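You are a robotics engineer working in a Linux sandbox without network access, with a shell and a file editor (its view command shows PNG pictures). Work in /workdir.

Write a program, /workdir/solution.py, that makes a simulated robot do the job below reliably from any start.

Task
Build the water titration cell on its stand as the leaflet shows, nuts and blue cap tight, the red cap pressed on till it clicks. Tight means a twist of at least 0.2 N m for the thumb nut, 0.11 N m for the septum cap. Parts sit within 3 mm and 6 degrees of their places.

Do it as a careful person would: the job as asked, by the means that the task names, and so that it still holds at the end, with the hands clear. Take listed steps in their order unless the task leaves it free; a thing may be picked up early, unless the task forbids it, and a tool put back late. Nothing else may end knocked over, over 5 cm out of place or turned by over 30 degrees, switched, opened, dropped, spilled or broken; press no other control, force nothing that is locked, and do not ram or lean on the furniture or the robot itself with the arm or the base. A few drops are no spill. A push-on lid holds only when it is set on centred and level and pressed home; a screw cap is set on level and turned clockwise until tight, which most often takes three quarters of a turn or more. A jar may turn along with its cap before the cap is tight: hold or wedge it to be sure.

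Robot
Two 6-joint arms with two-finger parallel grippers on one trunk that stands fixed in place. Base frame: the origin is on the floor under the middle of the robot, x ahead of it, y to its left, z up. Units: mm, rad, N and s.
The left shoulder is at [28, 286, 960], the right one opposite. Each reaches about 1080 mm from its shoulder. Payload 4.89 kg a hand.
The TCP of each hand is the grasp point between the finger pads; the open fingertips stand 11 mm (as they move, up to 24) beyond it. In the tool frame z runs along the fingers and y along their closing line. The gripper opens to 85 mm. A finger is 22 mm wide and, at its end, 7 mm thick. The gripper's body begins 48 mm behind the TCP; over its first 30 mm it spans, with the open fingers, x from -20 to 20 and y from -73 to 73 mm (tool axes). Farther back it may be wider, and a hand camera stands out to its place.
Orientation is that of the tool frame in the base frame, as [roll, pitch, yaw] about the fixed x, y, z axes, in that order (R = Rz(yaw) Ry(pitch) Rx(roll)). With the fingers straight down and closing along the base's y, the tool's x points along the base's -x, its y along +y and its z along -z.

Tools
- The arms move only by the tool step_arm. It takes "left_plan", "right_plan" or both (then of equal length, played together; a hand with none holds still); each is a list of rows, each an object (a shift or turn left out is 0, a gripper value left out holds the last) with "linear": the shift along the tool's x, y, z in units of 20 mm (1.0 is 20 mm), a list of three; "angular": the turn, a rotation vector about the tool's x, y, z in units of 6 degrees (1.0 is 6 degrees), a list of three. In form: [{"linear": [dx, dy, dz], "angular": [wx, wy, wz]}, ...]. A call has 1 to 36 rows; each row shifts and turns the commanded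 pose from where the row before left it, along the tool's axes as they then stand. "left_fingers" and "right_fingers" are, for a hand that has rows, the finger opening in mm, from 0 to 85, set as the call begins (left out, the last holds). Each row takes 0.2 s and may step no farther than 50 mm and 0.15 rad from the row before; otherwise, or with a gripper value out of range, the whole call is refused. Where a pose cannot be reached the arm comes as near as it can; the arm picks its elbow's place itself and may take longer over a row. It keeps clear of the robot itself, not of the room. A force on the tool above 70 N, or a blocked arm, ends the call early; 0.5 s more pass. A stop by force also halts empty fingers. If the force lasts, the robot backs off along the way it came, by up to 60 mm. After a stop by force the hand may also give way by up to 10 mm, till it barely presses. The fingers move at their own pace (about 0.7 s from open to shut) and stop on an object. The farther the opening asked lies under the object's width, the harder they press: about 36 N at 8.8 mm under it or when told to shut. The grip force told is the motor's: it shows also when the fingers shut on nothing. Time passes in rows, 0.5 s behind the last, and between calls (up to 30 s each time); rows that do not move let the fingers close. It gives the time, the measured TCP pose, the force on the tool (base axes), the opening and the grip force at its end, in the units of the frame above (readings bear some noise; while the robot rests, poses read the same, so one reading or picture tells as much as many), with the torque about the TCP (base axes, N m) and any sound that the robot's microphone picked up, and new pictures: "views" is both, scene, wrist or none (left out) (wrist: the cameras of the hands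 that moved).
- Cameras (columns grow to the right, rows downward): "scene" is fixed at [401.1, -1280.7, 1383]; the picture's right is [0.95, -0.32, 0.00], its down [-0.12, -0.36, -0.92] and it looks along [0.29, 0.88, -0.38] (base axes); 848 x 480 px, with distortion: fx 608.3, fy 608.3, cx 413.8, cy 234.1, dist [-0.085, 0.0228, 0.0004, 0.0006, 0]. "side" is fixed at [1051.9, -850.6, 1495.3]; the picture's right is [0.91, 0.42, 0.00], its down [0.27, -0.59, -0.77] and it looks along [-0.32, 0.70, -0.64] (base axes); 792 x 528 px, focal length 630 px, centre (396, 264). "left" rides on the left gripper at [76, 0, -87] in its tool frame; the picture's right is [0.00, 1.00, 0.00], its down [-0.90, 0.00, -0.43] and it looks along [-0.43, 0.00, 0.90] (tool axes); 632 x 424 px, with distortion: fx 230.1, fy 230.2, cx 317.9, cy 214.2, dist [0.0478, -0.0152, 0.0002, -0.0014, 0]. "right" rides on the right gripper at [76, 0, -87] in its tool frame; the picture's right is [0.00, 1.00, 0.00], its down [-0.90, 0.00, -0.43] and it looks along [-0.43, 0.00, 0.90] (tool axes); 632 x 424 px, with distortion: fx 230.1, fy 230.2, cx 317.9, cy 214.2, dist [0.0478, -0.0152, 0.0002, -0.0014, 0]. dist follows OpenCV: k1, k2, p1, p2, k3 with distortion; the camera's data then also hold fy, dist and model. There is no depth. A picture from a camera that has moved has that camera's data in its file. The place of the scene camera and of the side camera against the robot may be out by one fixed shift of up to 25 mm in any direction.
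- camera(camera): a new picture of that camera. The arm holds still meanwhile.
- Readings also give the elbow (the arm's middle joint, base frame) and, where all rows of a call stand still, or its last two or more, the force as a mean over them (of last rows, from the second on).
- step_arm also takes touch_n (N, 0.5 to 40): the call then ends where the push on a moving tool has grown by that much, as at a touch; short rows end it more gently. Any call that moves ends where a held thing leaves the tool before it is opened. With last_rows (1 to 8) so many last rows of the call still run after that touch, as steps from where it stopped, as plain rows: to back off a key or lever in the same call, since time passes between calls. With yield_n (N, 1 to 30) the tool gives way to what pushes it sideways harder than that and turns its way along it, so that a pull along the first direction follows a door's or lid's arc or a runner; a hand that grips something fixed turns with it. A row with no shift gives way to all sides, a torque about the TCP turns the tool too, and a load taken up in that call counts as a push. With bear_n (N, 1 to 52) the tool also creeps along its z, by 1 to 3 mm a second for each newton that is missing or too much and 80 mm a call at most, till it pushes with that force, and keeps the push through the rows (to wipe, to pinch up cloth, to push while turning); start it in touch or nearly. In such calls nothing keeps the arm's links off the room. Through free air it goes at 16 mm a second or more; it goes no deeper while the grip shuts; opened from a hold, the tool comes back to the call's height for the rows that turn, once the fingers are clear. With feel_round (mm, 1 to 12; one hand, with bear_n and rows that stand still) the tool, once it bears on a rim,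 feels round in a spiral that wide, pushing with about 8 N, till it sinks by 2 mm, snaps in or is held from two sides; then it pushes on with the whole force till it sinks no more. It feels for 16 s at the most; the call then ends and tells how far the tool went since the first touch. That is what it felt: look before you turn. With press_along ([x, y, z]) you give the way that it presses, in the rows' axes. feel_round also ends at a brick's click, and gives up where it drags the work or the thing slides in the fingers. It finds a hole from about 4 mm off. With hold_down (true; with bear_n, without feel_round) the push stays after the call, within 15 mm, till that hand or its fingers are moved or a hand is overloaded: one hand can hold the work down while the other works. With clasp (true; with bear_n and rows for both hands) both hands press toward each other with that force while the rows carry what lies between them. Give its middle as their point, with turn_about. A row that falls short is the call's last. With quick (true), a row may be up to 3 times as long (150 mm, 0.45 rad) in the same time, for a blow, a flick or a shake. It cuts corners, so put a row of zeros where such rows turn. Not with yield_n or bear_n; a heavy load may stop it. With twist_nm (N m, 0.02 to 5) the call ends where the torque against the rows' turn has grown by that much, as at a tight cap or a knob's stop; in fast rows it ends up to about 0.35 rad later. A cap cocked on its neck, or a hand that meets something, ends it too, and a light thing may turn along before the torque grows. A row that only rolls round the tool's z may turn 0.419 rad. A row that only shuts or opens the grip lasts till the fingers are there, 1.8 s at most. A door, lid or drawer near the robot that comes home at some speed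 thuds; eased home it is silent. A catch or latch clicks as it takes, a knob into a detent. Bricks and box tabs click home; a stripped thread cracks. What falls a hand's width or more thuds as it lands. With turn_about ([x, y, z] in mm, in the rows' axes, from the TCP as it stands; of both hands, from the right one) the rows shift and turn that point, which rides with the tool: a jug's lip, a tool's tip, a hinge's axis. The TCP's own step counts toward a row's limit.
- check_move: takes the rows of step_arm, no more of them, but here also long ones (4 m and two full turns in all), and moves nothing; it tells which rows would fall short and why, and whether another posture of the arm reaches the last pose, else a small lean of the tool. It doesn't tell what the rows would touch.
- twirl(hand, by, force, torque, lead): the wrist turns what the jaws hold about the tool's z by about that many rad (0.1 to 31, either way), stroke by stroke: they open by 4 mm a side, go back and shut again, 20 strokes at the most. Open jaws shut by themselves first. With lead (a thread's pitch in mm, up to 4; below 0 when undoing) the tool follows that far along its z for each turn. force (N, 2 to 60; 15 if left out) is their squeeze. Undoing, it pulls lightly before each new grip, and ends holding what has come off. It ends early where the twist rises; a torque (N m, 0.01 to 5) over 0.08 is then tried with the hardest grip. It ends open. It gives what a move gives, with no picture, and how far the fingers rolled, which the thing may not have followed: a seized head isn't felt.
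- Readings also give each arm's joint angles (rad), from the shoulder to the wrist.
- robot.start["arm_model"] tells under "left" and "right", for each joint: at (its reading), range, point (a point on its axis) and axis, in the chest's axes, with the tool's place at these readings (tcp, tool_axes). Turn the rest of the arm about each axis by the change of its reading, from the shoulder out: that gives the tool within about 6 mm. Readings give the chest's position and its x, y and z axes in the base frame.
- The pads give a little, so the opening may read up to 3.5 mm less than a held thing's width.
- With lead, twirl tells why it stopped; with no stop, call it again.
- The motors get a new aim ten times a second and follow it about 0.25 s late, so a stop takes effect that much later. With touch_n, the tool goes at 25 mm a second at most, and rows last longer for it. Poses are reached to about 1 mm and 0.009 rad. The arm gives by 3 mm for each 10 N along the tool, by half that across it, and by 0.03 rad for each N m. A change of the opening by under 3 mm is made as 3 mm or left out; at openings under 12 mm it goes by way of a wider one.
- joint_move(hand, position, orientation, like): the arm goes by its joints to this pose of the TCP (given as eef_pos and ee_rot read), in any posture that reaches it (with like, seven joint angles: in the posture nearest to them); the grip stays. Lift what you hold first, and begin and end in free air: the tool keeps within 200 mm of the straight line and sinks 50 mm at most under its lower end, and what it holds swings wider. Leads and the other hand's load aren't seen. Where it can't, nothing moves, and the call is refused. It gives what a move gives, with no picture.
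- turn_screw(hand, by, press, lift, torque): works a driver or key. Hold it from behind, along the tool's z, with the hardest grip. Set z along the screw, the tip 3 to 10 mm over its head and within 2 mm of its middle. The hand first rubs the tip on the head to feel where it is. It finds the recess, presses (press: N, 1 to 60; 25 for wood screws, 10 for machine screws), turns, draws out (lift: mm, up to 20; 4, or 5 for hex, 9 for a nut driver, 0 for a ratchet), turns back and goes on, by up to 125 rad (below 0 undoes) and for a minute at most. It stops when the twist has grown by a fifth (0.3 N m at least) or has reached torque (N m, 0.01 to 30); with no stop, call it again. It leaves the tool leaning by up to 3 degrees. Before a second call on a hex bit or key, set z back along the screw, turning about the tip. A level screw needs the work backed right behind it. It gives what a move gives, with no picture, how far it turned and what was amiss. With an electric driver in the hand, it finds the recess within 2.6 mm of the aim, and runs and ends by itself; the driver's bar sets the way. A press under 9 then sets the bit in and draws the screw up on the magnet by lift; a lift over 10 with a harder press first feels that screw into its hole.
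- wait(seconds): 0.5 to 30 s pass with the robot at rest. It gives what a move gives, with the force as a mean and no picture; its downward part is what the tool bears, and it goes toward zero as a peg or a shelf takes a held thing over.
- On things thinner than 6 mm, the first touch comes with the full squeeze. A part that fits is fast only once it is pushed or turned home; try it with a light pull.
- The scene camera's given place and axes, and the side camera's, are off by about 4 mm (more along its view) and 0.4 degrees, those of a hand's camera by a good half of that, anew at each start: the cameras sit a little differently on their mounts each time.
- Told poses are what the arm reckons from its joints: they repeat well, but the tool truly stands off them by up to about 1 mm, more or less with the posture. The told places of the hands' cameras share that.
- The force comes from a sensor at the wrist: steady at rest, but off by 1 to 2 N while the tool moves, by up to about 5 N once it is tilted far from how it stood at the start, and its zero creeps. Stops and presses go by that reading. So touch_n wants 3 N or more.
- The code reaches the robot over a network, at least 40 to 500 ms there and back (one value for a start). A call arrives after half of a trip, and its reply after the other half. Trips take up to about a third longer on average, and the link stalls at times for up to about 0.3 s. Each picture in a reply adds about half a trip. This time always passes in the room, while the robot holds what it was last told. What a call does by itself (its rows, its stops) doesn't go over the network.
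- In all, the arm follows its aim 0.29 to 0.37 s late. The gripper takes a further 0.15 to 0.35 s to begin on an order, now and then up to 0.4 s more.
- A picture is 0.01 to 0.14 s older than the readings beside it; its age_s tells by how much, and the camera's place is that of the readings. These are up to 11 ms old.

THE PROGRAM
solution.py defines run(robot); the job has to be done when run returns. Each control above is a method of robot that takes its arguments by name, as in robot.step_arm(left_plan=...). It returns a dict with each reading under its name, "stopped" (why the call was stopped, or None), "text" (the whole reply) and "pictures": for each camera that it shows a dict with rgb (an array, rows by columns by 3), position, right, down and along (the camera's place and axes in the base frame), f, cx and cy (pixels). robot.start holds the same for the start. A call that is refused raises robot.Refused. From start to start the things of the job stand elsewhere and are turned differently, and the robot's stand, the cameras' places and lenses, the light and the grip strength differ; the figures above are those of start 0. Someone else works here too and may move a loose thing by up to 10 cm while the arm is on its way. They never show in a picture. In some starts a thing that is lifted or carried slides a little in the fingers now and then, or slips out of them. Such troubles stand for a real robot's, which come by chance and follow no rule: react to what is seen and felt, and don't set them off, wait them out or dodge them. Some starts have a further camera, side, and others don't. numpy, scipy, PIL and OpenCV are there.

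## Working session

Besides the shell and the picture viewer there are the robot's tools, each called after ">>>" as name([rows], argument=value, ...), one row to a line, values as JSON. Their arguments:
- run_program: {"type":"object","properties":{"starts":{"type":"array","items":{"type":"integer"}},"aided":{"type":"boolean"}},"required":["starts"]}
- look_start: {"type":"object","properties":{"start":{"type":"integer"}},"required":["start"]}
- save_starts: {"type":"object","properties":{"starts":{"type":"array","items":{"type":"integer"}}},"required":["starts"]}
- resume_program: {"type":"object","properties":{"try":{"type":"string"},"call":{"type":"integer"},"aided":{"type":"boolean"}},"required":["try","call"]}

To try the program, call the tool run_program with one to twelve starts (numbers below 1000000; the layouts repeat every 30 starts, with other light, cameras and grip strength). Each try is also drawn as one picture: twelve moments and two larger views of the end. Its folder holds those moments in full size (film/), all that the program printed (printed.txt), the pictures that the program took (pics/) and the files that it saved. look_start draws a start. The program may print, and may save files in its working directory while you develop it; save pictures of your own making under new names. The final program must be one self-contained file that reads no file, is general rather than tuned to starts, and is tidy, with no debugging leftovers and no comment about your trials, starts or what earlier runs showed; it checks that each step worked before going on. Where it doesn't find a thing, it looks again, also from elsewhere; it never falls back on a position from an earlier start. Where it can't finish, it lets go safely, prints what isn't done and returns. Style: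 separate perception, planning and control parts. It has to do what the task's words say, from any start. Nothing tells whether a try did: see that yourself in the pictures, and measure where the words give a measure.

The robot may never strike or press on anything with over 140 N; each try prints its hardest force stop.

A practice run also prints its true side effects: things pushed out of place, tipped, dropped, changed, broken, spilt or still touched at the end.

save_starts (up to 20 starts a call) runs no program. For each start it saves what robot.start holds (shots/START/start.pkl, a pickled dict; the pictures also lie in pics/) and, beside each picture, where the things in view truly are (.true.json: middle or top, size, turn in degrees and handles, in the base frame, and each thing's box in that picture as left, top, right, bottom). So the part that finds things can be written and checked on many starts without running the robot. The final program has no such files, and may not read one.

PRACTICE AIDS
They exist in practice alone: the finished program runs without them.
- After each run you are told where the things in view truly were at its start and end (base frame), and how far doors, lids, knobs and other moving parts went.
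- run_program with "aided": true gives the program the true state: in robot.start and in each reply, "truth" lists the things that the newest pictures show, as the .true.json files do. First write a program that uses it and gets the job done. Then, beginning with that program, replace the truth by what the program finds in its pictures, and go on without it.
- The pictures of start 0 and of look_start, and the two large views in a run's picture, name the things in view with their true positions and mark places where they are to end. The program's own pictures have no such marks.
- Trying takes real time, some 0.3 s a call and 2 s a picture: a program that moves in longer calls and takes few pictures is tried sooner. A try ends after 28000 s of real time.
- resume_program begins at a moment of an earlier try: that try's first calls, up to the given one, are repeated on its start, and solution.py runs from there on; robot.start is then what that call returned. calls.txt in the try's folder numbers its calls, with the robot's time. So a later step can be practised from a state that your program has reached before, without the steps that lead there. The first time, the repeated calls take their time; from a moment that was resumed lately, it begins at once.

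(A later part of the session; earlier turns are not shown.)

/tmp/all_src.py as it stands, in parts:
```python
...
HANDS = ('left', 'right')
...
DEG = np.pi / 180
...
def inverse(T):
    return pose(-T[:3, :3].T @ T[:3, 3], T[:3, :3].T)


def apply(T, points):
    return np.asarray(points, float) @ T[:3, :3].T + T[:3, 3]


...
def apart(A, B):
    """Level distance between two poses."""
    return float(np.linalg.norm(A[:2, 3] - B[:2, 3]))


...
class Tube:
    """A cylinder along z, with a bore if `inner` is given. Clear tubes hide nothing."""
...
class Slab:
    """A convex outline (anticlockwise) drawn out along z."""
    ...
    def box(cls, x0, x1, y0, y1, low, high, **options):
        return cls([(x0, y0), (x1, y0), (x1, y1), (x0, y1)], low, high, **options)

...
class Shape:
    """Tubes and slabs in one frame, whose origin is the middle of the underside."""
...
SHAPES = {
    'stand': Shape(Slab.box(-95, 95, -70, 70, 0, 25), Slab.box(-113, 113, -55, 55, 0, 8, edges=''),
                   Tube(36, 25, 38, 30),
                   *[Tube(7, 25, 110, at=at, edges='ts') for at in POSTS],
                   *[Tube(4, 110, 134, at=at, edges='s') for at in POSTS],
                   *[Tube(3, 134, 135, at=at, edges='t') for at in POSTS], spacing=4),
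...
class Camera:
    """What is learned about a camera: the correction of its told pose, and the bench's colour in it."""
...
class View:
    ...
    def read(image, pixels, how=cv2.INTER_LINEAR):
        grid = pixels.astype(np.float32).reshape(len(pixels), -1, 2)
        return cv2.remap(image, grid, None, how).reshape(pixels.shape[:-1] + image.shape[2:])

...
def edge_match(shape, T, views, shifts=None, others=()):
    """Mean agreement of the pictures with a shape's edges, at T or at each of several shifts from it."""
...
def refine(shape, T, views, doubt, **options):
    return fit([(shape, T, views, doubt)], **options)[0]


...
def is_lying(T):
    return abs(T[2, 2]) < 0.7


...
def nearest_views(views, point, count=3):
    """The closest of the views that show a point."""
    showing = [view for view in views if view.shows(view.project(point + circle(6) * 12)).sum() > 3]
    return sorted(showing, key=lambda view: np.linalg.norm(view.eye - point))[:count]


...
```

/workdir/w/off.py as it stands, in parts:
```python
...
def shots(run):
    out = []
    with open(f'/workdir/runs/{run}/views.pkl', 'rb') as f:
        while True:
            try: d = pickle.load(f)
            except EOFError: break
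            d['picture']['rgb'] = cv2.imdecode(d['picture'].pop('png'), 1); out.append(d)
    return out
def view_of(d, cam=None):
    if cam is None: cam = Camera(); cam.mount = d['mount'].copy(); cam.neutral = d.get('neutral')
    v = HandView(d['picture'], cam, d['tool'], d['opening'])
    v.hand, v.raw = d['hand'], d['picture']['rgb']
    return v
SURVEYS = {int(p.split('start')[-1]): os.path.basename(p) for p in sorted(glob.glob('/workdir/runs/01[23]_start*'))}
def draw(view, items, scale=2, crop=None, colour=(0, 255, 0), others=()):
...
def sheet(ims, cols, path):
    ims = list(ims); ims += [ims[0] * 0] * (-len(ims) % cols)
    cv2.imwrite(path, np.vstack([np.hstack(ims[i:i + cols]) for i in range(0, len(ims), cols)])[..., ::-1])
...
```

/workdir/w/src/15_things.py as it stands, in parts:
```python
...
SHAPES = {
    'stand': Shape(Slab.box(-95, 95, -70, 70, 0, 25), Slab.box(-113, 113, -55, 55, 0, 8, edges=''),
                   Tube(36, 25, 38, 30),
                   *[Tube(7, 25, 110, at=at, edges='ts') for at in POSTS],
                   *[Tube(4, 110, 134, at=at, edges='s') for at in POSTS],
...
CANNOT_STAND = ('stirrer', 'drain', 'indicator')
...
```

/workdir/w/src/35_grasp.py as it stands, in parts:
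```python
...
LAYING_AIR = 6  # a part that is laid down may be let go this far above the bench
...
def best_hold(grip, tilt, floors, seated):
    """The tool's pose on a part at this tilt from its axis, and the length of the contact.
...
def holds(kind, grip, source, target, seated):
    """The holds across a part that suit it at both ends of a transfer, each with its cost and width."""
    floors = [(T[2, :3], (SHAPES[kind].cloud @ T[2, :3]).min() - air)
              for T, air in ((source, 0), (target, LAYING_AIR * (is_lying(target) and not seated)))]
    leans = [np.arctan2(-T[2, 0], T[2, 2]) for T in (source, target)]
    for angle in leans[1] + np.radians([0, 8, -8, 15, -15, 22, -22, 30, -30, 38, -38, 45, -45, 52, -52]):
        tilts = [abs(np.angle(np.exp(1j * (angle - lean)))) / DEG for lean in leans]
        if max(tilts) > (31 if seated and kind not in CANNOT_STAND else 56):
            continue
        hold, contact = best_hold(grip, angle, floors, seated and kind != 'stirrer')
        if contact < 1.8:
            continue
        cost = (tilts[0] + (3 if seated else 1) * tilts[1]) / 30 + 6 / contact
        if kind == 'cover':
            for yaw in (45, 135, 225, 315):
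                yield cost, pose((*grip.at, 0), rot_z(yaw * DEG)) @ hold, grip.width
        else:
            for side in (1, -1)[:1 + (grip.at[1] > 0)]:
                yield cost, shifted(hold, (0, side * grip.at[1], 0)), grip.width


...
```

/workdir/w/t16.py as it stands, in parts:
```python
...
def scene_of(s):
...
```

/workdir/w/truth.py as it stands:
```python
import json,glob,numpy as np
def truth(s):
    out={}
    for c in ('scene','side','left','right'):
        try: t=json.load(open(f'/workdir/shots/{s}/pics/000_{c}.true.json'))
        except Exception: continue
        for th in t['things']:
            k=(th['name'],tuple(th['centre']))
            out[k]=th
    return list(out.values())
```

```bash
cd /workdir && ls runs | tail -8; grep -E "PLAN|STAGE|seen|in hand|mark|LEFT|TOP|TROUBLE|checkpoint done" runs/019_start2/log.txt | cut -c1-150 | head -150; cat w/off.py; cat w/show.py | head -40
```

```text
018_start0
018_start13
018_start2
018_start25
019_start0
019_start13
019_start2
019_start25
PLAN cell left 2.4 tilt 0 hold [  0.   -48.3   86.58] 21.5
   seen cell [-0.6   0.06  0.  ] 0.81
   in hand [array([-0.2, -0.9, -0. ]), array([-0.2, -0.9, -0. ])] [array([-0.2,  0.1, -0. ]), array([-0.2,  0.1, -0. ])] [0.65 0.65]
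   mark [-0.58  0.07] 0.17 0.42
   LEFT cell 1.2 of 13
== checkpoint done0 call 39 cpu 14
PLAN seal ring left 3.0 tilt 0 hold [  0.   -51.3   27.45] 17.5
   seen seal ring [-0.48 -0.41  0.  ] 0.93
   in hand [array([ 0.2, -0.1,  0. ]), array([ 0.5,  0.4, -1. ])] [array([ 1. , -0.1,  0. ]), array([ 0.4, -1.5,  0. ])] [0.82 0.86]
   mark [-0.45  0.24] 0.18 0.63
   mark [-0.99  0.27] 0.18 0.77
   LEFT seal ring -0.6 of 4
== checkpoint done1 call 58 cpu 15
PLAN stirrer left 3.1 tilt 0 hold [-21.5   0.   12.5] 19
   seen stirrer [ 0.49  1.29 -0.01] 0.58
   mark [-0.75 -0.29] 0.15 0.57
   mark [-1.78 -0.51] 0.15 0.61
   LEFT stirrer 0.5 of 0
== checkpoint done2 call 77 cpu 15
PLAN cover left 2.6 tilt 0 hold [-20.5   20.5   35.07] 40
   seen cover [-0.98  0.34  0.  ] 0.63
   in hand [array([-1.4, -0.5,  0. ]), array([-1.9, -0.2,  1. ])] [array([-0.5, -0.5, -0.5]), array([ 0.4,  0. , -0.2])] [0.39 0.41]
   mark [-0.68  2.64] 1.1 0.65
   LEFT cover 24.5 of 25
   LEFT after feeling 0.4 [-1.53 -3.45 24.08]
== checkpoint done3 call 98 cpu 15
PLAN nut left 2.1 tilt 0 hold [ 0.    0.   26.46] 35.5
   seen nut [-0.26 -0.16 -0.  ] 0.65
   in hand [array([ 0.4, -0.2,  0. ]), array([-1.2, -0.1,  1. ])] [array([0., 0., 0.]), array([-0.,  3., -0.])] [0.63 0.69]
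   mark [-0.84 -1.44] -1.23 0.78
   mark [ 0.08 -1.23] -1.23 0.3
   LEFT nut 13.2 of 15
   LEFT after feeling 7.9 [-0.93  0.61  5.3 ]
   TOP nut -0.1
   TOP pressed -0.1 [-0.6 -0.6  1.6] False
== checkpoint done4 call 204 cpu 16
PLAN nut right 2.8 tilt 0 hold [ 0.    0.   26.46] 35.5
   seen nut [-0.47  0.62  0.  ] 0.73
   in hand [array([ 0.1, -0.1, -0. ]), array([-1.1, -0.1,  0.1])] [array([0., 0., 0.]), array([0., 6., 0.])] [0.57 0.6 ]
   mark [0.96 2.16] -1.13 0.64
   mark [1.11 2.03] -1.13 0.27
   LEFT nut 14.4 of 15
   LEFT after feeling 8.3 [-1.22 -2.18  6.1 ]
   in hand [array([ 0. , -0.1, -0. ]), array([-1.1, -0.1,  0.1])] [array([0., 0., 0.]), array([0., 6., 0.])] [0.56 0.61]
   mark [1.03 2.01] -1.09 0.62
   mark [-0.06  2.53] -1.09 0.16
   LEFT nut 14.5 of 15
   LEFT after feeling 8.1 [-2.2  -2.65  6.4 ]
   in hand [array([ 0.2, -0. ,  0. ]), array([-0.9, -0. ,  0.1])] [array([0., 0., 0.]), array([ 0.,  6., -0.])] [0.57 0.63]
   mark [0.59 2.14] -1.12 0.64
   mark [-1.    2.47] -1.12 0.13
   LEFT nut 13.8 of 15
   LEFT after feeling 8.5 [-0.89 -1.34  5.3 ]
   TOP nut 0.4
   TOP pressed 0.4 [-0.4  0.5  1.3] False
== checkpoint done5 call 336 cpu 18
PLAN septum right 2.4 tilt 0 hold [ 0.    0.   31.57] 27
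   seen septum [-0.46 -0.06 -0.  ] 0.67
   in hand [array([ 0.2, -0. ,  0. ]), array([ 2.1, -0.2, -4. ])] [array([0., 0., 0.]), array([ 0.,  3., -0.])] [0.44 0.55]
   mark [-0.38  0.15] -1.11 0.6
   LEFT septum 0.5 of 6
   TOP septum 0.3
   TOP pressed -0.1 [-0.91 -0.39 19.69] False
== checkpoint done6 call 363 cpu 18
PLAN blue cap right 2.3 tilt 0 hold [ 0.    0.   33.74] 38
   seen blue cap [-0.14  0.19 -0.  ] 0.78
   in hand [array([ 0.4, -0.1, -0. ]), array([ 0.5, -0. , -1.8])] [array([0., 0., 0.]), array([0., 6., 0.])] [0.51 0.58]
   mark [-0.61  0.67] -1.25 0.62
   mark [-0.36  0.91] -1.25 0.56
   LEFT blue cap 9.3 of 17
   TOP blue cap 1.5
   TOP pressed 1.5 [-0.55  0.27  1.85] False
== checkpoint done7 call 427 cpu 19
PLAN stopper right 2.4 tilt 0 hold [ 0.    0.   37.58] 29
   seen stopper [-0.49  0.52 -0.  ] 0.71
   in hand [array([-0.6, -0.3, -0. ]), array([ 2.7,  0. , -4. ])] [array([0., 0., 0.]), array([0., 0., 0.])] [0.4  0.53]
   mark [-0.64  1.26] -0.98 0.69
   LEFT stopper 9.0 of 12
   LEFT after feeling 3.4 [-0.69  1.05  5.55]
   TOP stopper 3.2
   TOP pressed 0.0 [-3.5  -2.89 46.83] False
== checkpoint done8 call 456 cpu 20
PLAN bush right 2.2 tilt 0 hold [ 0.    0.   39.44] 32
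   seen bush [-0.86  0.35 -0.  ] 0.73
   in hand [array([ 0.4, -0. ,  0. ]), array([ 1.7,  0. , -2. ])] [array([0., 0., 0.]), array([0., 0., 0.])] [0.63 0.66]
   mark [ 0.7  -0.54] -1.28 0.67
   LEFT bush 12.7 of 14
   LEFT after feeling 9.3 [-1.96  1.77  3.31]
   TOP bush 9.6
   TOP pressed -0.0 [-3.28 -1.46 46.46] False
== checkpoint done9 call 486 cpu 20
PLAN drain right 2.1 tilt 0 hold [ 0.   0.  96.6] 22
   seen drain [-0.24 -0.96  0.  ] 0.55
   in hand [array([0.3, 0.3, 0. ]), array([3.1, 0.3, 2. ])] [array([0., 0., 0.]), array([-0. , -0.6, -0. ])] [0.46 0.47]
   mark [-1.    1.28] -1.46 0.77
   mark [-0.46  0.87] -1.46 0.68
   LEFT drain 0.6 of 70
   TOP drain 0.3
   TOP pressed -0.1 [-3.21 -1.04 23.83] False
== checkpoint done10 call 512 cpu 21
PLAN indicator right 1.6 tilt 0 hold [ 0.    0.   97.51] 24
   seen indicator [ 0.35  0.45 -0.  ] 0.48
   in hand [array([0.4, 1.1, 0. ]), array([10.8,  0.2, -7.7])] [array([ 0.9,  0.1, -0. ]), array([-0.1, -5.4, -0. ])] [0.35 0.36]
   mark [ 0.7  -0.82] -1.1 0.73
   mark [-0.2   0.54] -1.1 0.66
   LEFT indicator 2.5 of 70
   LEFT after feeling 2.6 [-0.65  1.27 -0.13]
   TOP indicator 2.1
   TOP pressed 1.9 [-1.22  0.56 22.87] False
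== checkpoint done11 call 538 cpu 21
PLAN generator right 4.1 tilt 8 hold [-4.3   0.   90.51] 38
   seen generator [ 0.54  0.45 -0.08] 0.72
   in hand [array([1.1, 0.4, 0. ]), array([ 2.6,  0. , -2. ])] [array([ 0.5, -1. ,  0. ]), array([ 0.2,  0.8, -0. ])] [0.45 0.52]
   mark [-0.87 -0.99] -1.14 0.64
   LEFT generator 34.8 of 62
   LEFT after feeling 2.8 [ 8.14  1.68 31.07]
   TOP generator 3.1
   TOP pressed 2.9 [-0.18  0.14 23.7 ] False
== checkpoint done12 call 568 cpu 22
PLAN drying tube right 2.7 tilt 8 hold [-3.36  0.   62.4 ] 32
   seen drying tube [-1.09  0.38  0.15] 0.69
   in hand [array([ 0.3, -0.2,  0. ]), array([ 1.5,  0.3, -2. ])] [array([-0.7, -0.5,  0. ]), array([ 0.6,  0.3, -0. ])] [0.64 0.64]
   mark [ 0.02 -0.37] -0.95 0.75
   mark [-0.25  0.23] -0.95 0.73
   LEFT drying tube 0.8 of 16
   TOP drying tube 0.8
   TOP pressed 0.7 [-0.75 -0.78 24.04] False
== checkpoint done13 call 596 cpu 23
PLAN red cap right 3.1 tilt 8 hold [ 1.65  0.   26.86] 33
   seen red cap [-0.08  0.04  0.01] 0.8
   in hand [array([ 0.4, -0.1, -0. ]), array([ 2.4,  0. , -2.8])] [array([0., 0., 0.]), array([-0.,  3.,  0.])] [0.62 0.69]
   mark [-0.04 -0.9 ] -0.85 0.78
   mark [-0.93 -1.18] -0.85 0.46
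   LEFT red cap 2.0 of 8
   TOP red cap 2.2
   TOP pressed 0.2 [-0.56 -0.65 47.05] True
== checkpoint done14 call 621 cpu 23
"""offline helper: loads the real source + saved views"""
import glob, pickle, os, sys, time
sys.path.insert(0, '/workdir/w')
src = ''.join(open(f).read() for f in sorted(glob.glob('/workdir/w/src/*.py')))
open('/tmp/all_src.py', 'w').write(src)
def log(*a): print(*a)
def trace(*a): pass
def keep(*a): pass
exec(compile(src, '/tmp/all_src.py', 'exec'))
np.set_printoptions(precision=2, suppress=True, linewidth=200)
from truth import truth
def shots(run):
    out = []
    with open(f'/workdir/runs/{run}/views.pkl', 'rb') as f:
        while True:
            try: d = pickle.load(f)
            except EOFError: break
            d['picture']['rgb'] = cv2.imdecode(d['picture'].pop('png'), 1); out.append(d)
    return out
def view_of(d, cam=None):
    if cam is None: cam = Camera(); cam.mount = d['mount'].copy(); cam.neutral = d.get('neutral')
    v = HandView(d['picture'], cam, d['tool'], d['opening'])
    v.hand, v.raw = d['hand'], d['picture']['rgb']
    return v
SURVEYS = {int(p.split('start')[-1]): os.path.basename(p) for p in sorted(glob.glob('/workdir/runs/01[23]_start*'))}
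def draw(view, items, scale=2, crop=None, colour=(0, 255, 0), others=()):
    im = cv2.resize(view.raw, None, fx=scale, fy=scale, interpolation=cv2.INTER_CUBIC)
    for shape, T in items:
        p, _ = view.edges(shape, T, others)
        if len(p):
            for u in view.project(p):
                cv2.circle(im, tuple(np.round(((u + 0.5) * scale - 0.5)).astype(int)), 0 if scale < 4 else 1, colour, -1)
    if crop is not None:
        c = (view.project(crop[0]) + 0.5) * scale; r = crop[1] * scale
        im = cv2.getRectSubPix(im, (2 * r, 2 * r), (float(round(c[0])) - 0.5, float(round(c[1])) - 0.5))
    return im
def sheet(ims, cols, path):
    ims = list(ims); ims += [ims[0] * 0] * (-len(ims) % cols)
    cv2.imwrite(path, np.vstack([np.hstack(ims[i:i + cols]) for i in range(0, len(ims), cols)])[..., ::-1])
NAMES = {'titration cell': 'cell', 'cell stirrer': 'stirrer', 'seal ring': 'seal ring', 'cell cover': 'cover', 'septum': 'septum', 'electrode bush': 'bush', 'bored stopper': 'stopper',
         'indicator electrode': 'indicator', 'drain tube': 'drain', 'generator electrode': 'generator', 'drying tube': 'drying tube', 'thumb nut': 'nut', 'septum cap': 'blue cap',
         'drying tube cap': 'red cap', 'electrode holder': 'holder'}
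def true_poses(s):
    out = []
    for t in truth(s % 30):
        k = NAMES.get(t['name'])
        if not k: continue
        sh = SHAPES[k]; R = rot_z(t['yaw'] * DEG)
        if k == 'stirrer': R = R @ rot_y(np.pi / 2)
        elif t['tilt'] > 170: R = R @ rot_y(np.pi)
        elif t['tilt'] > 60: R = R @ rot_y(t['tilt'] * DEG)
        c = np.array(t['centre'], float)
        if t['tilt'] < 10 and k != 'stirrer': c[2] = (744 if k in ('drain', 'indicator') else 764 if k == 'septum' else 740) + sh.height / 2
        if k == 'stirrer': c[2] = 744.5
        out.append((k, pose(c - R @ sh.middle, R), t['tilt']))
    return out
ROUGH = pickle.load(open('/workdir/w/stand_rough.pkl', 'rb'))
"""show.py run:shot[,shot] ... [-r radius px] [-s scale] [-k kinds] [-p] : crops round the fingertips, with the scene's belief drawn"""
from off import *
import argparse
ap=argparse.ArgumentParser(); ap.add_argument('w',nargs='+'); ap.add_argument('-r',type=int,default=100); ap.add_argument('-s',type=int,default=3); ap.add_argument('-k',default=''); ap.add_argument('-p',action='store_true'); ap.add_argument('-c',type=int,default=3); ap.add_argument('-z',type=float,default=45); ap.add_argument('-f',action='store_true'); ap.add_argument('-g',type=float,default=1.0)
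a=ap.parse_args(); ims=[]
for w in a.w:
    run,ns=w.split(':'); D={d['n']:d for d in shots(run)}
    for n in ns.split(','):
        d=D[int(n)] if int(n)>0 else D[max(D)+int(n)]; v=view_of(d); v.raw=(255*(v.raw/255.)**(1/a.g)).astype(np.uint8)
        TH=[(k,d['tool']@ih if ih is not None and not f else T) for k,T,f,ih in d['things']]
        items=[(SHAPES[k],T) for k,T in TH if not a.k or k in a.k.split(',')]
        crop=None if a.f else (apply(d['tool'],(0,0,a.z)),a.r)
        if a.p: ims.append(draw(v,[],a.s,crop))
        if a.k!='none': ims.append(draw(v,items,a.s,crop,others=[(SHAPES[k],T) for k,T in TH]))
sheet(ims,min(a.c,len(ims)),'a.png')
```

```bash
cd /workdir && ls runs/019_start2 && cat runs/019_start2/printed.txt | head -50; ls start0/pics
```

```text
calls.txt
film
film.png
log.txt
pics
printed.txt
solution.py
state.txt
views.pkl
000_left.json
000_left.png
000_right.json
000_right.png
000_scene.json
000_scene.png
000_side.json
000_side.png
```

View /workdir/runs/019_start2/film.png

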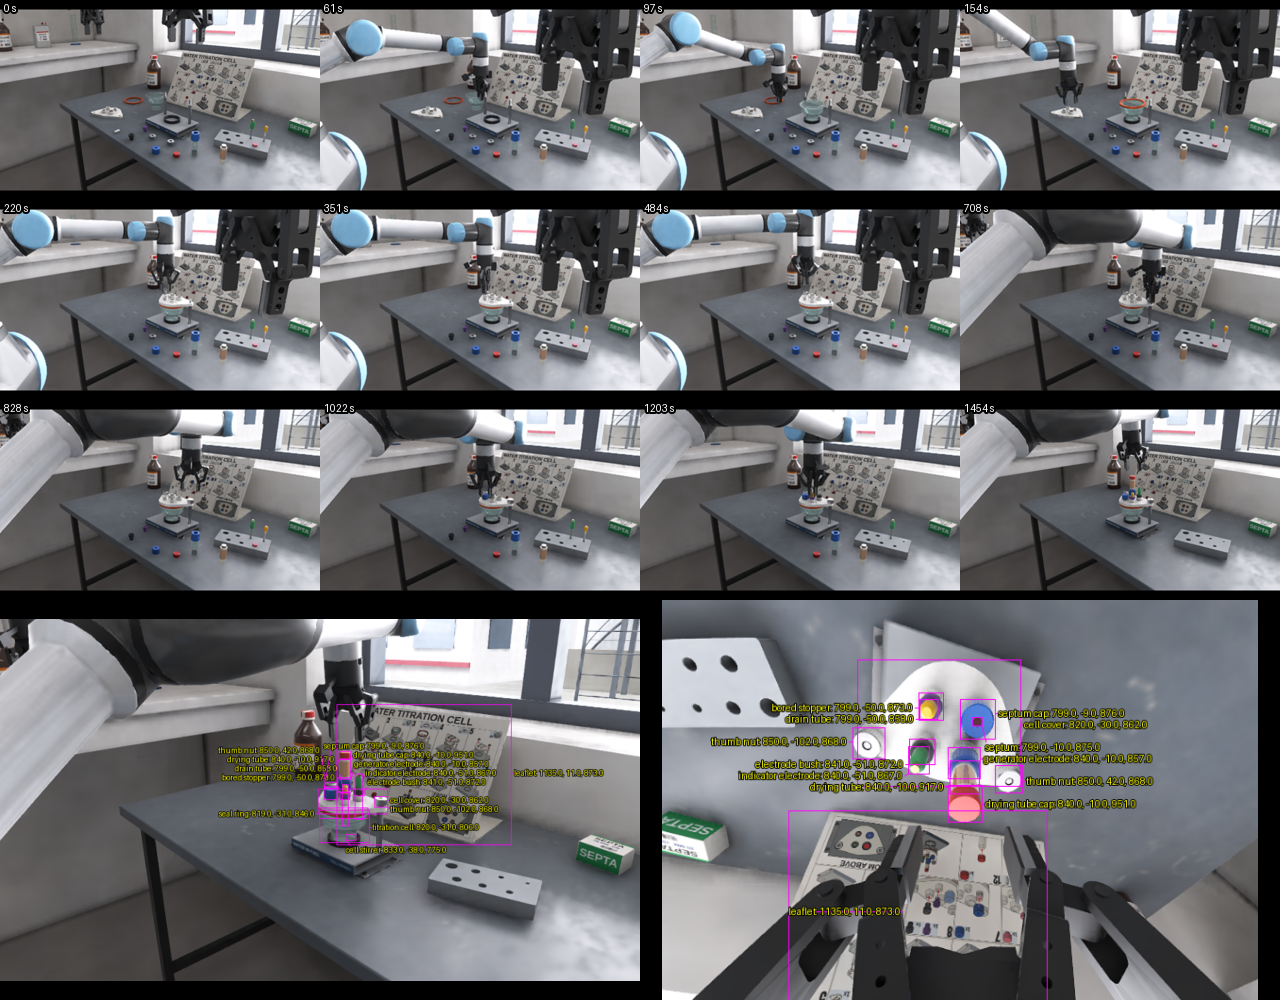

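```bash
cd /workdir && sed -n '/checkpoint hover4 /,/checkpoint done4 /p' runs/019_start2/log.txt | cut -c1-190 | awk 'NR<32 || NR>115' | head -90
```

```text
== checkpoint hover4 call 106 cpu 16
   shot 22
   in hand [array([ 0.4, -0.2,  0. ]), array([-1.2, -0.1,  1. ])] [array([0., 0., 0.]), array([-0.,  3., -0.])] [0.63 0.69]
   mark [-0.84 -1.44] -1.23 0.78
   mark [ 0.08 -1.23] -1.23 0.3
   #108 210s l [850.5  40.  925.7] off [ 0.4 -0.3 -0.5] F [-0.6 -0.4 -0.4] T [ 0.04 -0.06  0.01] w 25.7 43.6 {'touch_n': 6}  
   #109 212s l [850.3  40.  906.4] off [ 0.2 -0.3 -0.1] F [-0.3 -0.4 -0.1] T [ 0.05 -0.04  0.03] w 25.7 44.2 {'touch_n': 4}  
   #110 213s l [849.8  40.5 905.3] off [ 0.1 -0.1 -0.8] F [ 0.  -0.1  0.7] T [0.01 0.   0.03] w 25.7 43.3 {'touch_n': 6}  
   #111 214s l [849.7  40.8 906.3] off [-0.1  0.5 -0.5] F [-0.4 -0.6 -0.1] T [ 0.08 -0.05  0.03] w 25.7 43.7 {'touch_n': 6}  
   #112 216s l [849.7  41.1 900.2] off [-0.1  0.8 16.7] F [0.4 1.8 0.9] T [ 0.06 -0.04  0.01] w 25.7 43.9 {'touch_n': 4} stopped in row 6 (left hand): touch 
   LEFT nut 13.2 of 15
   #113 219s l [850.2  42.1 894.9] off [ 0.5  1.  -5.3] F [-1.  3.  6.] T [ 0.07 -0.1   0.05] w 25.7 43.8 {'feel_round': 3, 'bear_n': 8, 'press_along': [0.0, -0.0, 1.0]} stopped in row 2 (le
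   LEFT after feeling 7.9 [-0.93  0.61  5.3 ]
   #114 220s l [850.5  41.9 897. ] off [ 0.4 -0.9 -0.1] F [-0.6 -0.8  0.2] T [ 0.09 -0.08  0.02] w 25.7 43.8   
   #115 224s l [850.2  41.5 894.7] off [-0.6 -0.8 -0.8] F [-3.3 -2.3 -2.1] T [ 0.09 -0.1   0.05] w 25.4 43.3 {'twist_nm': 0.16, 'fingers': 0.0}  
   #116 226s l [850.9  42.  895.8] off [ 0.1 -0.3  0.3] F [-1.1 -0.8 -0.4] T [ 0.04 -0.07  0.01] w 32.0 0.0 {'fingers': 32.5}  
  stroke 0 False left 8.8 twist 0.04 [-2.23 -1.51 -1.73] False
   #117 229s l [850.7  42.  896.3] off [ 0.4  0.3 -0.4] F [-0.5 -0.3  0.2] T [-0.01 -0.04  0.  ] w 32.4 0.0   
   #118 233s l [850.5  41.3 895. ] off [-0.1 -0.8 -0.2] F [-0.5 -0.4  0.7] T [ 0.01 -0.07  0.04] w 25.4 43.8 {'twist_nm': 0.16, 'fingers': 0.0}  
   #119 235s l [851.   42.1 894.9] off [ 0.4 -0.  -0.3] F [-0.6 -0.4  0.2] T [ 0.05 -0.03  0.01] w 32.0 0.0 {'fingers': 32.5}  
  stroke 1 False left 7.9 twist 0.03 [0.14 0.02 0.47] False
   #120 238s l [849.8  41.7 896.3] off [-0.5 -0.1 -0.1] F [-0.4 -0.2  0.4] T [ 0.   -0.03  0.  ] w 32.0 0.1   
   #121 242s l [849.8  42.2 895.8] off [-0.8  0.1  0.9] F [ 0.3 -0.9  3.4] T [ 0.13 -0.06  0.04] w 25.4 43.8 {'twist_nm': 0.16, 'fingers': 0.0}  
   #122 244s l [849.9  42.  894.6] off [-0.7 -0.1 -0.3] F [-0.5 -0.6  0.8] T [ 0.1  -0.14  0.01] w 33.1 0.0 {'fingers': 32.5}  
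  stroke 2 False left 7.6 twist 0.03 [ 0.77 -0.3   2.62] False
   #123 248s l [850.5  42.2 896.1] off [0.1 0.5 0. ] F [-0.5 -0.1  0.2] T [ 0.   -0.05  0.01] w 33.1 0.1   
   #124 252s l [850.2  41.6 894.7] off [-0.4 -0.5  0.1] F [-2.6 -1.2  0.9] T [-0.05 -0.05  0.03] w 25.4 44.1 {'twist_nm': 0.16, 'fingers': 0.0}  
   #125 254s l [850.8  42.4 894.7] off [0.2 0.3 0.1] F [-0.9 -0.7  0.4] T [ 0.06 -0.04  0.  ] w 32.8 0.1 {'fingers': 32.5}  
  stroke 3 False left 7.7 twist 0.03 [-1.72 -0.54  0.51] False
   #126 257s l [850.5  41.5 895.3] off [ 0.3 -0.2 -0.5] F [-0.3 -0.4  0.2] T [ 0.06 -0.08  0.01] w 32.8 0.0   
   #127 262s l [850.1  41.4 895.1] off [-0.4 -0.6 -0.6] F [-0.6 -0.6  0.3] T [ 0.08 -0.06  0.03] w 24.2 43.9 {'twist_nm': 0.16, 'fingers': 0.0}  
   #191 465s l [850.   41.8 889.7] off [ 0.2 -0.2  0.5] F [-0.8  0.   0.8] T [-0.02 -0.1  -0.1 ] w 25.0 43.6   
   #192 467s l [850.   41.8 889.7] off [ 0.2 -0.2  0.5] F [-1.   0.4  0.8] T [-0.1  -0.11 -0.03] w 24.6 43.9   
   #193 468s l [850.   41.8 889.7] off [ 0.2 -0.2  0.5] F [-0.5 -0.2  0.2] T [-0.01 -0.09  0.24] w 24.2 43.9   
   #194 469s l [850.   41.8 889.7] off [ 0.2 -0.2  0.5] F [-0.2  0.   0.3] T [ 0.02 -0.09  0.28] w 24.2 44.0   
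   #195 470s l [850.   41.8 889.7] off [ 0.2 -0.2  0.5] F [-0.7  0.3  0.4] T [-0.12 -0.04  0.34] w 24.2 43.7   
   #196 472s l [850.   41.8 889.7] off [ 0.2 -0.2  0.5] F [-0.6  0.2  0.1] T [-0.06 -0.04  0.02] w 33.1 0.1 {'fingers': 32.5}  
  stroke 25 True left 2.7 twist 0.32 [-0.06  0.14  0.3 ] True
   #197 473s l [850.   41.8 889.7] off [ 0.2 -0.2  0.5] F [-0.6  0.2  0.1] T [ 0.   -0.05  0.01] w 33.1 0.0 {'fingers': 31.5}  
   #198 475s l [849.6  42.1 934. ] off [-0.2  0.1 -0.2] F [-0.6 -0.1 -0. ] T [-0.03 -0.04  0.  ] w 33.1 0.0   
   #199 478s l [849.5  42.1 933.9] off [-0.1  0.  -0.1] F [-0.5 -0.1 -0.1] T [-0.01 -0.02  0.01] w 0.0 33.4 {'fingers': 0.0}  
   #200 479s l [850.1  40.1 933.8] off [-0.5 -0.1 -0.2] F [-0.3  0.3  0.1] T [-0.05 -0.02  0.02] w 0.0 33.7 {'touch_n': 6}  
   #201 483s l [850.7  40.  899.1] off [ 0.1 -0.2  4.7] F [-0.9 -0.3  1.7] T [ 0.04 -0.09  0.02] w 0.0 33.9 {'touch_n': 4} stopped in row 16 (left hand): touch 
   TOP nut -0.1
   TOP pressed -0.1 [-0.6 -0.6  1.6] False
   #202 484s l [850.5  40.  929.2] off [-0.2  0.   0.1] F [-0.8 -0.1 -0. ] T [ 0.01 -0.06  0.  ] w 0.0 34.3   
   #203 487s l [850.5  40.  929.2] off [0. 0. 0.] F [-0.7 -0.1 -0.2] T [-0.02 -0.1  -0.01] w 50.3 0.2 {'fingers': 50.0}  
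   shot 23
== checkpoint done4 call 204 cpu 16
```

```bash
cd /workdir/w && cat t20.py; cat > t21.py <<'EOF'
from t16 import *
for s,kinds in ((3,['stirrer']),(22,['nut'])):
    sc=scene_of(s); S=sc.stand.pose
    print('layout',s,'stand',S[:3,3])
    for p in [sc.holder]+sc.parts:
        L=inverse(S)@p.pose
        print('  ',p.kind, apply(L,p.shape.middle).round(), 'axis', L[:3,2].round(2))
EOF
python3 t21.py
```

```text
from t16 import *
for s,kind in ((7,'bush'),(27,'bush'),(3,'stirrer'),(6,'stopper')):
    sc=scene_of(s)
    for st in STEPS:
        p=sc.part_for(st)
        if st.kind==kind: break
        p.pose=sc.stand.pose@st.place; p.fitted=True
    print(s,kind,'at',p.middle,'axis',p.pose[:3,2],'in stand',apply(inverse(sc.stand.pose),p.middle),[(t.kind,round(cdist(t.cloud,p.cloud).min())) for t in sc.things(p) if cdist(t.cloud,p.cloud).min()<90])
    src=pick_site(sc,p)
    if s==6: continue
    for T in src.poses:
        for hand in HANDS:
            out=[]
            for c,h,w in end_holds(kind,T):
                G=T@h; w=w+5
                hit=[t.kind[:4] for t in sc.things(p) if min(Room([t.cloud]).hand_gap(shifted(G,UP*l),w) for l in (0,12,30,55))<1.5]
                out.append(f"{'J' if joints(hand,G) is None else ''}{'A' if src.room.arm_gap(hand,G)<12 else ''}{'L' if lowest(G,w)<0.6 else ''}{'+'.join(hit)}")
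            print('  ',hand,'|'.join(out))
layout 3 stand [820.  70. 740.]
   holder [250.  13.  15.] axis [0. 0. 1.]
   cover [-234. -161.   12.] axis [0. 0. 1.]
   cell [-91. 133.  40.] axis [0. 0. 1.]
   seal ring [-316.   32.    4.] axis [0. 0. 1.]
   generator [  59. -107.   43.] axis [0. 0. 1.]
   blue cap [ 213. -126.   10.] axis [0. 0. 1.]
   red cap [134. 151.   6.] axis [0. 0. 1.]
   indicator [277.  32.  54.] axis [0. 0. 1.]
   drain [323.  22.  48.] axis [0. 0. 1.]
   septum [291. -20.  31.] axis [0. 0. 1.]
   stopper [376. -22.  11.] axis [0. 0. 1.]
   drying tube [125. -89.  35.] axis [0. 0. 1.]
   nut [406.  98.   8.] axis [0. 0. 1.]
   nut [ 367. -192.    8.] axis [0. 0. 1.]
   bush [357. -90.  12.] axis [0. 0. 1.]
   stirrer [-120.  -38.    5.] axis [ 0.29 -0.96  0.  ]
layout 22 stand [770.  20. 740.]
   holder [265.  20.  15.] axis [0. 0. 1.]
   cover [-341. -110.   12.] axis [0. 0. 1.]
   cell [-181.   97.   40.] axis [0. 0. 1.]
   seal ring [-345.  201.    4.] axis [0. 0. 1.]
   generator [ -24. -130.   43.] axis [0. 0. 1.]
   blue cap [  45. -129.   10.] axis [0. 0. 1.]
   red cap [ 76. 150.   6.] axis [0. 0. 1.]
   indicator [288.  44.  54.] axis [0. 0. 1.]
   drain [334.  43.  48.] axis [0. 0. 1.]
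   septum [311.  -4.  31.] axis [0. 0. 1.]
   stopper [180. -58.  11.] axis [0. 0. 1.]
   drying tube [421.  84.  35.] axis [0. 0. 1.]
   nut [123.  19.   8.] axis [0. 0. 1.]
   nut [298. 203.   8.] axis [0. 0. 1.]
   bush [149.   3.  12.] axis [0. 0. 1.]
   stirrer [-76. 134.   5.] axis [-0.95  0.31  0.  ]
```

```bash
cd /workdir/w && cat > t22.py <<'EOF'
from t16 import *
ims=[]
for s,kind in ((3,'stirrer'),(22,'nut')):
    sc=scene_of(s); p=sc[kind]
    if kind=='nut': p=min([q for q in sc.parts if q.kind=='nut'],key=lambda q:apart(q.pose,sc.stand.pose))
    V=[view_of(d) for d in shots(SURVEYS[s])]
    for v in nearest_views(V,p.middle,3):
        ims.append(draw(v,[],5,(p.middle,45)))
sheet(ims,3,'a.png')
EOF
python3 t22.py
```

```text
Traceback (most recent call last):
  File "/workdir/w/t22.py", line 6, in <module>
    V=[view_of(d) for d in shots(SURVEYS[s])]
                                 ~~~~~~~^^^
KeyError: 22
```

View /workdir/w/a.png

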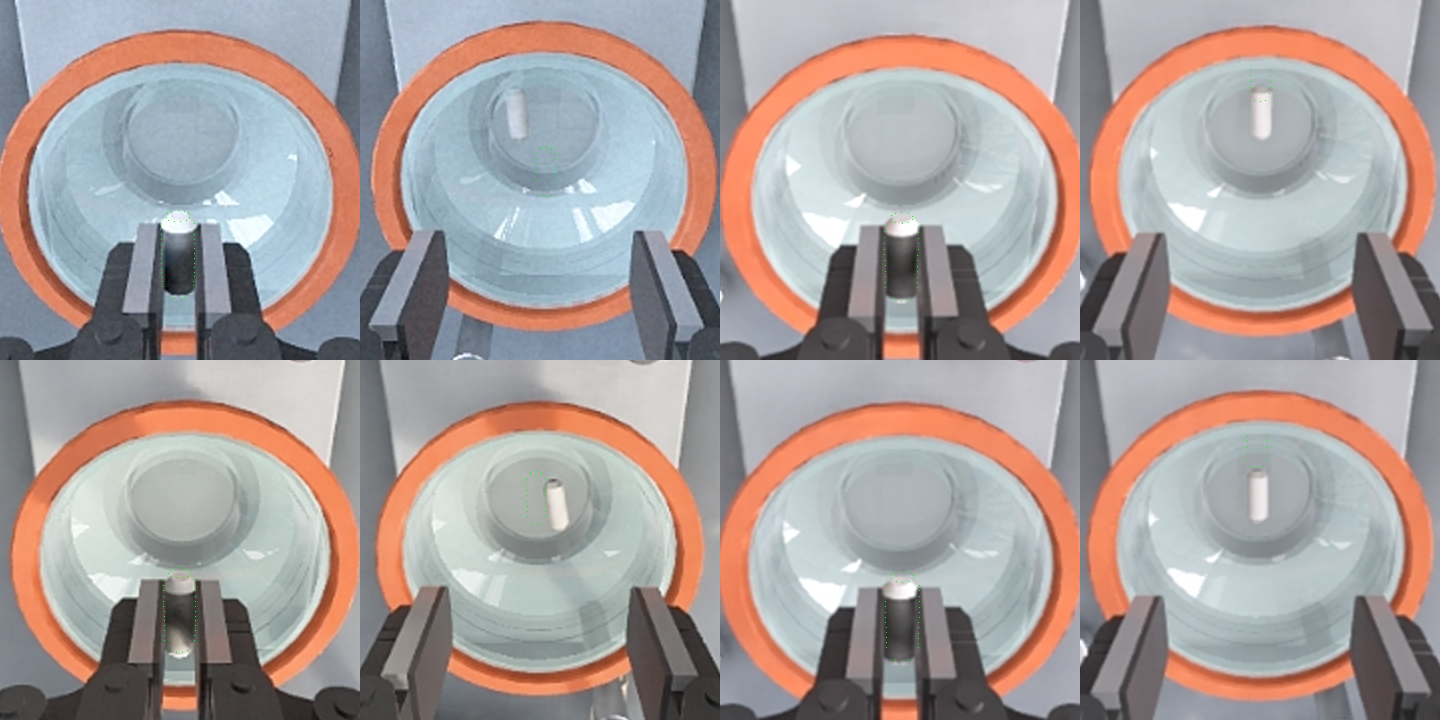

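```bash
cd /workdir/w && cat > t22.py <<'EOF'
from t16 import *
ims=[]
sc=scene_of(3); p=sc['stirrer']
V=[view_of(d) for d in shots(SURVEYS[3])]
for pt in (p.middle, apply(sc.stand.pose,(108,0,5))):
    for v in nearest_views(V,pt,3):
        ims.append(draw(v,[(SHAPES['stand'],sc.stand.pose),(Shape(Slab.box(-113,113,-55,55,0,8,edges='tb')),sc.stand.pose)],4,(pt,60)))
sheet(ims,3,'a.png'); print(sorted(SURVEYS))
EOF
python3 t22.py
```

```text
[0, 1, 2, 3, 6, 7, 9, 13, 18, 19, 20, 23, 25, 27, 28]
```

View /workdir/w/a.png

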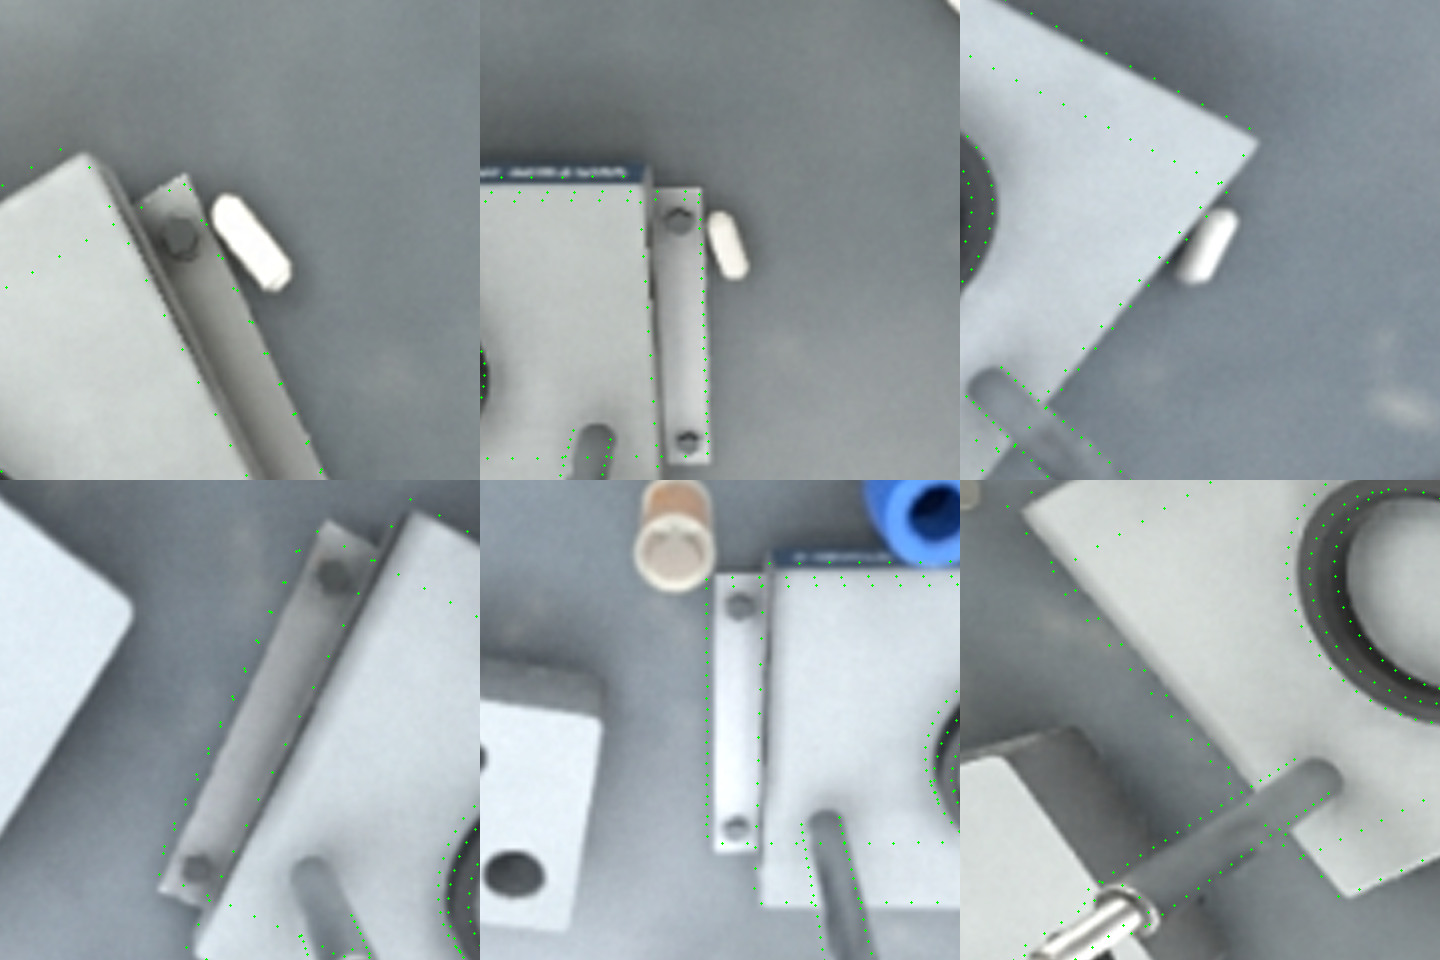

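```bash
cd /workdir/w && cat > t23.py <<'EOF'
from t16 import *
import off
out={}
for s in (0,1,2,3,6,7,9,13,18,19):
    sc=scene_of(s); V=[view_of(d) for d in shots(SURVEYS[s])]
    cams={h:Camera() for h in HANDS}
    S=refine(SHAPES['stand'],sc.stand.pose,nearest_views(V,sc.stand.middle,5),(4,4,3,0.02,0.02,0.05))
    oth=[(Shape(Slab.box(-95,95,-70,70,0,25)),S)]
    for side in (1,-1):
        near=nearest_views(V,apply(S,(104*side,0,3)),5)
        for name,mk,grid in (('strip',lambda a,h:Shape(Slab.box(-a,a,-55,55,h-.1,h,edges='t')),[(a,h) for a in (111,112,113,114) for h in range(0,9)]),
                             ('ends',lambda a,h:Shape(Slab.box(-113,113,-a,a,h-.1,h,edges='t')),[(a,h) for a in (54,55,56,57,58) for h in range(0,9)]),
                             ('bolt',lambda a,h:Shape(*[Tube(5,h-.1,h,at=(104*side,y*a),edges='t') for y in (1,-1)]),[(a,h) for a in (42,43,44,45,46) for h in range(2,11)])):
            for a,h in grid: out.setdefault(name,{}).setdefault((a,h),[]).append(edge_match(mk(a,h),S,near,others=oth))
for n,d in out.items():
    print(n,sorted([(round(float(np.mean(v)),3),k) for k,v in d.items()],reverse=True)[:6])
EOF
python3 t23.py
```

```text
strip [(0.527, (112, 4)), (0.521, (112, 5)), (0.519, (113, 3)), (0.511, (113, 4)), (0.511, (112, 3)), (0.508, (113, 2))]
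ends [(0.536, (58, 3)), (0.53, (58, 4)), (0.524, (54, 3)), (0.522, (58, 2)), (0.521, (56, 3)), (0.519, (55, 3))]
bolt [(0.152, (46, 8)), (0.149, (46, 9)), (0.148, (46, 7)), (0.142, (45, 9)), (0.141, (45, 8)), (0.138, (46, 6))]
```

```bash
cd /workdir/w && python3 - <<'EOF'
import re
p='src/15_things.py'; s=open(p).read()
s=s.replace("""Slab.box(-113, 113, -55, 55, 0, 8, edges=''),
                   Tube(36, 25, 38, 30),
""","""Slab.box(-112.5, 112.5, -57, 57, 0, 3, edges=''),
                   *[Tube(5.5, 3, 8, at=(x, y), edges='') for x in (-104, 104) for y in (-46.5, 46.5)],
                   Tube(36, 25, 38, 30),
""")
open(p,'w').write(s)
p='src/35_grasp.py'; s=open(p).read()
old=s[s.index("    floors = [(T[2, :3], (SHAPES[kind].cloud"):s.index("        if kind == 'cover':\n            for yaw")]
new='''    leans = [np.arctan2(-T[2, 0], T[2, 2]) for T in (source, target)]
    angles = leans[1] + np.radians([0, 8, -8, 15, -15, 22, -22, 30, -30, 38, -38, 45, -45, 52, -52])
    for angle, clear in itertools.product(angles, (0, 3.5) if grip.low < 4 else (0,)):
        tilts = [abs(np.angle(np.exp(1j * (angle - lean)))) / DEG for lean in leans]
        if max(tilts) > (31 if seated and kind not in CANNOT_STAND else 56):
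            continue
        floors = [(T[2, :3], (SHAPES[kind].cloud @ T[2, :3]).min() + by)
                  for T, by in ((source, clear), (target, -LAYING_AIR * (is_lying(target) and not seated)))]
        hold, contact = best_hold(grip, angle, floors, seated and kind != 'stirrer')
        if contact < 1.8:
            continue
        cost = (tilts[0] + (3 if seated else 1) * tilts[1]) / 30 + 6 / contact + 0.1 * clear
'''
s=s.replace(old,new); open(p,'w').write(s)
EOF
python3 t16.py 3 22
```

```text
3: early[stir 0>0 l15/15 w25 (7)] nut:r30 7s
22: nut:r22 12s
```

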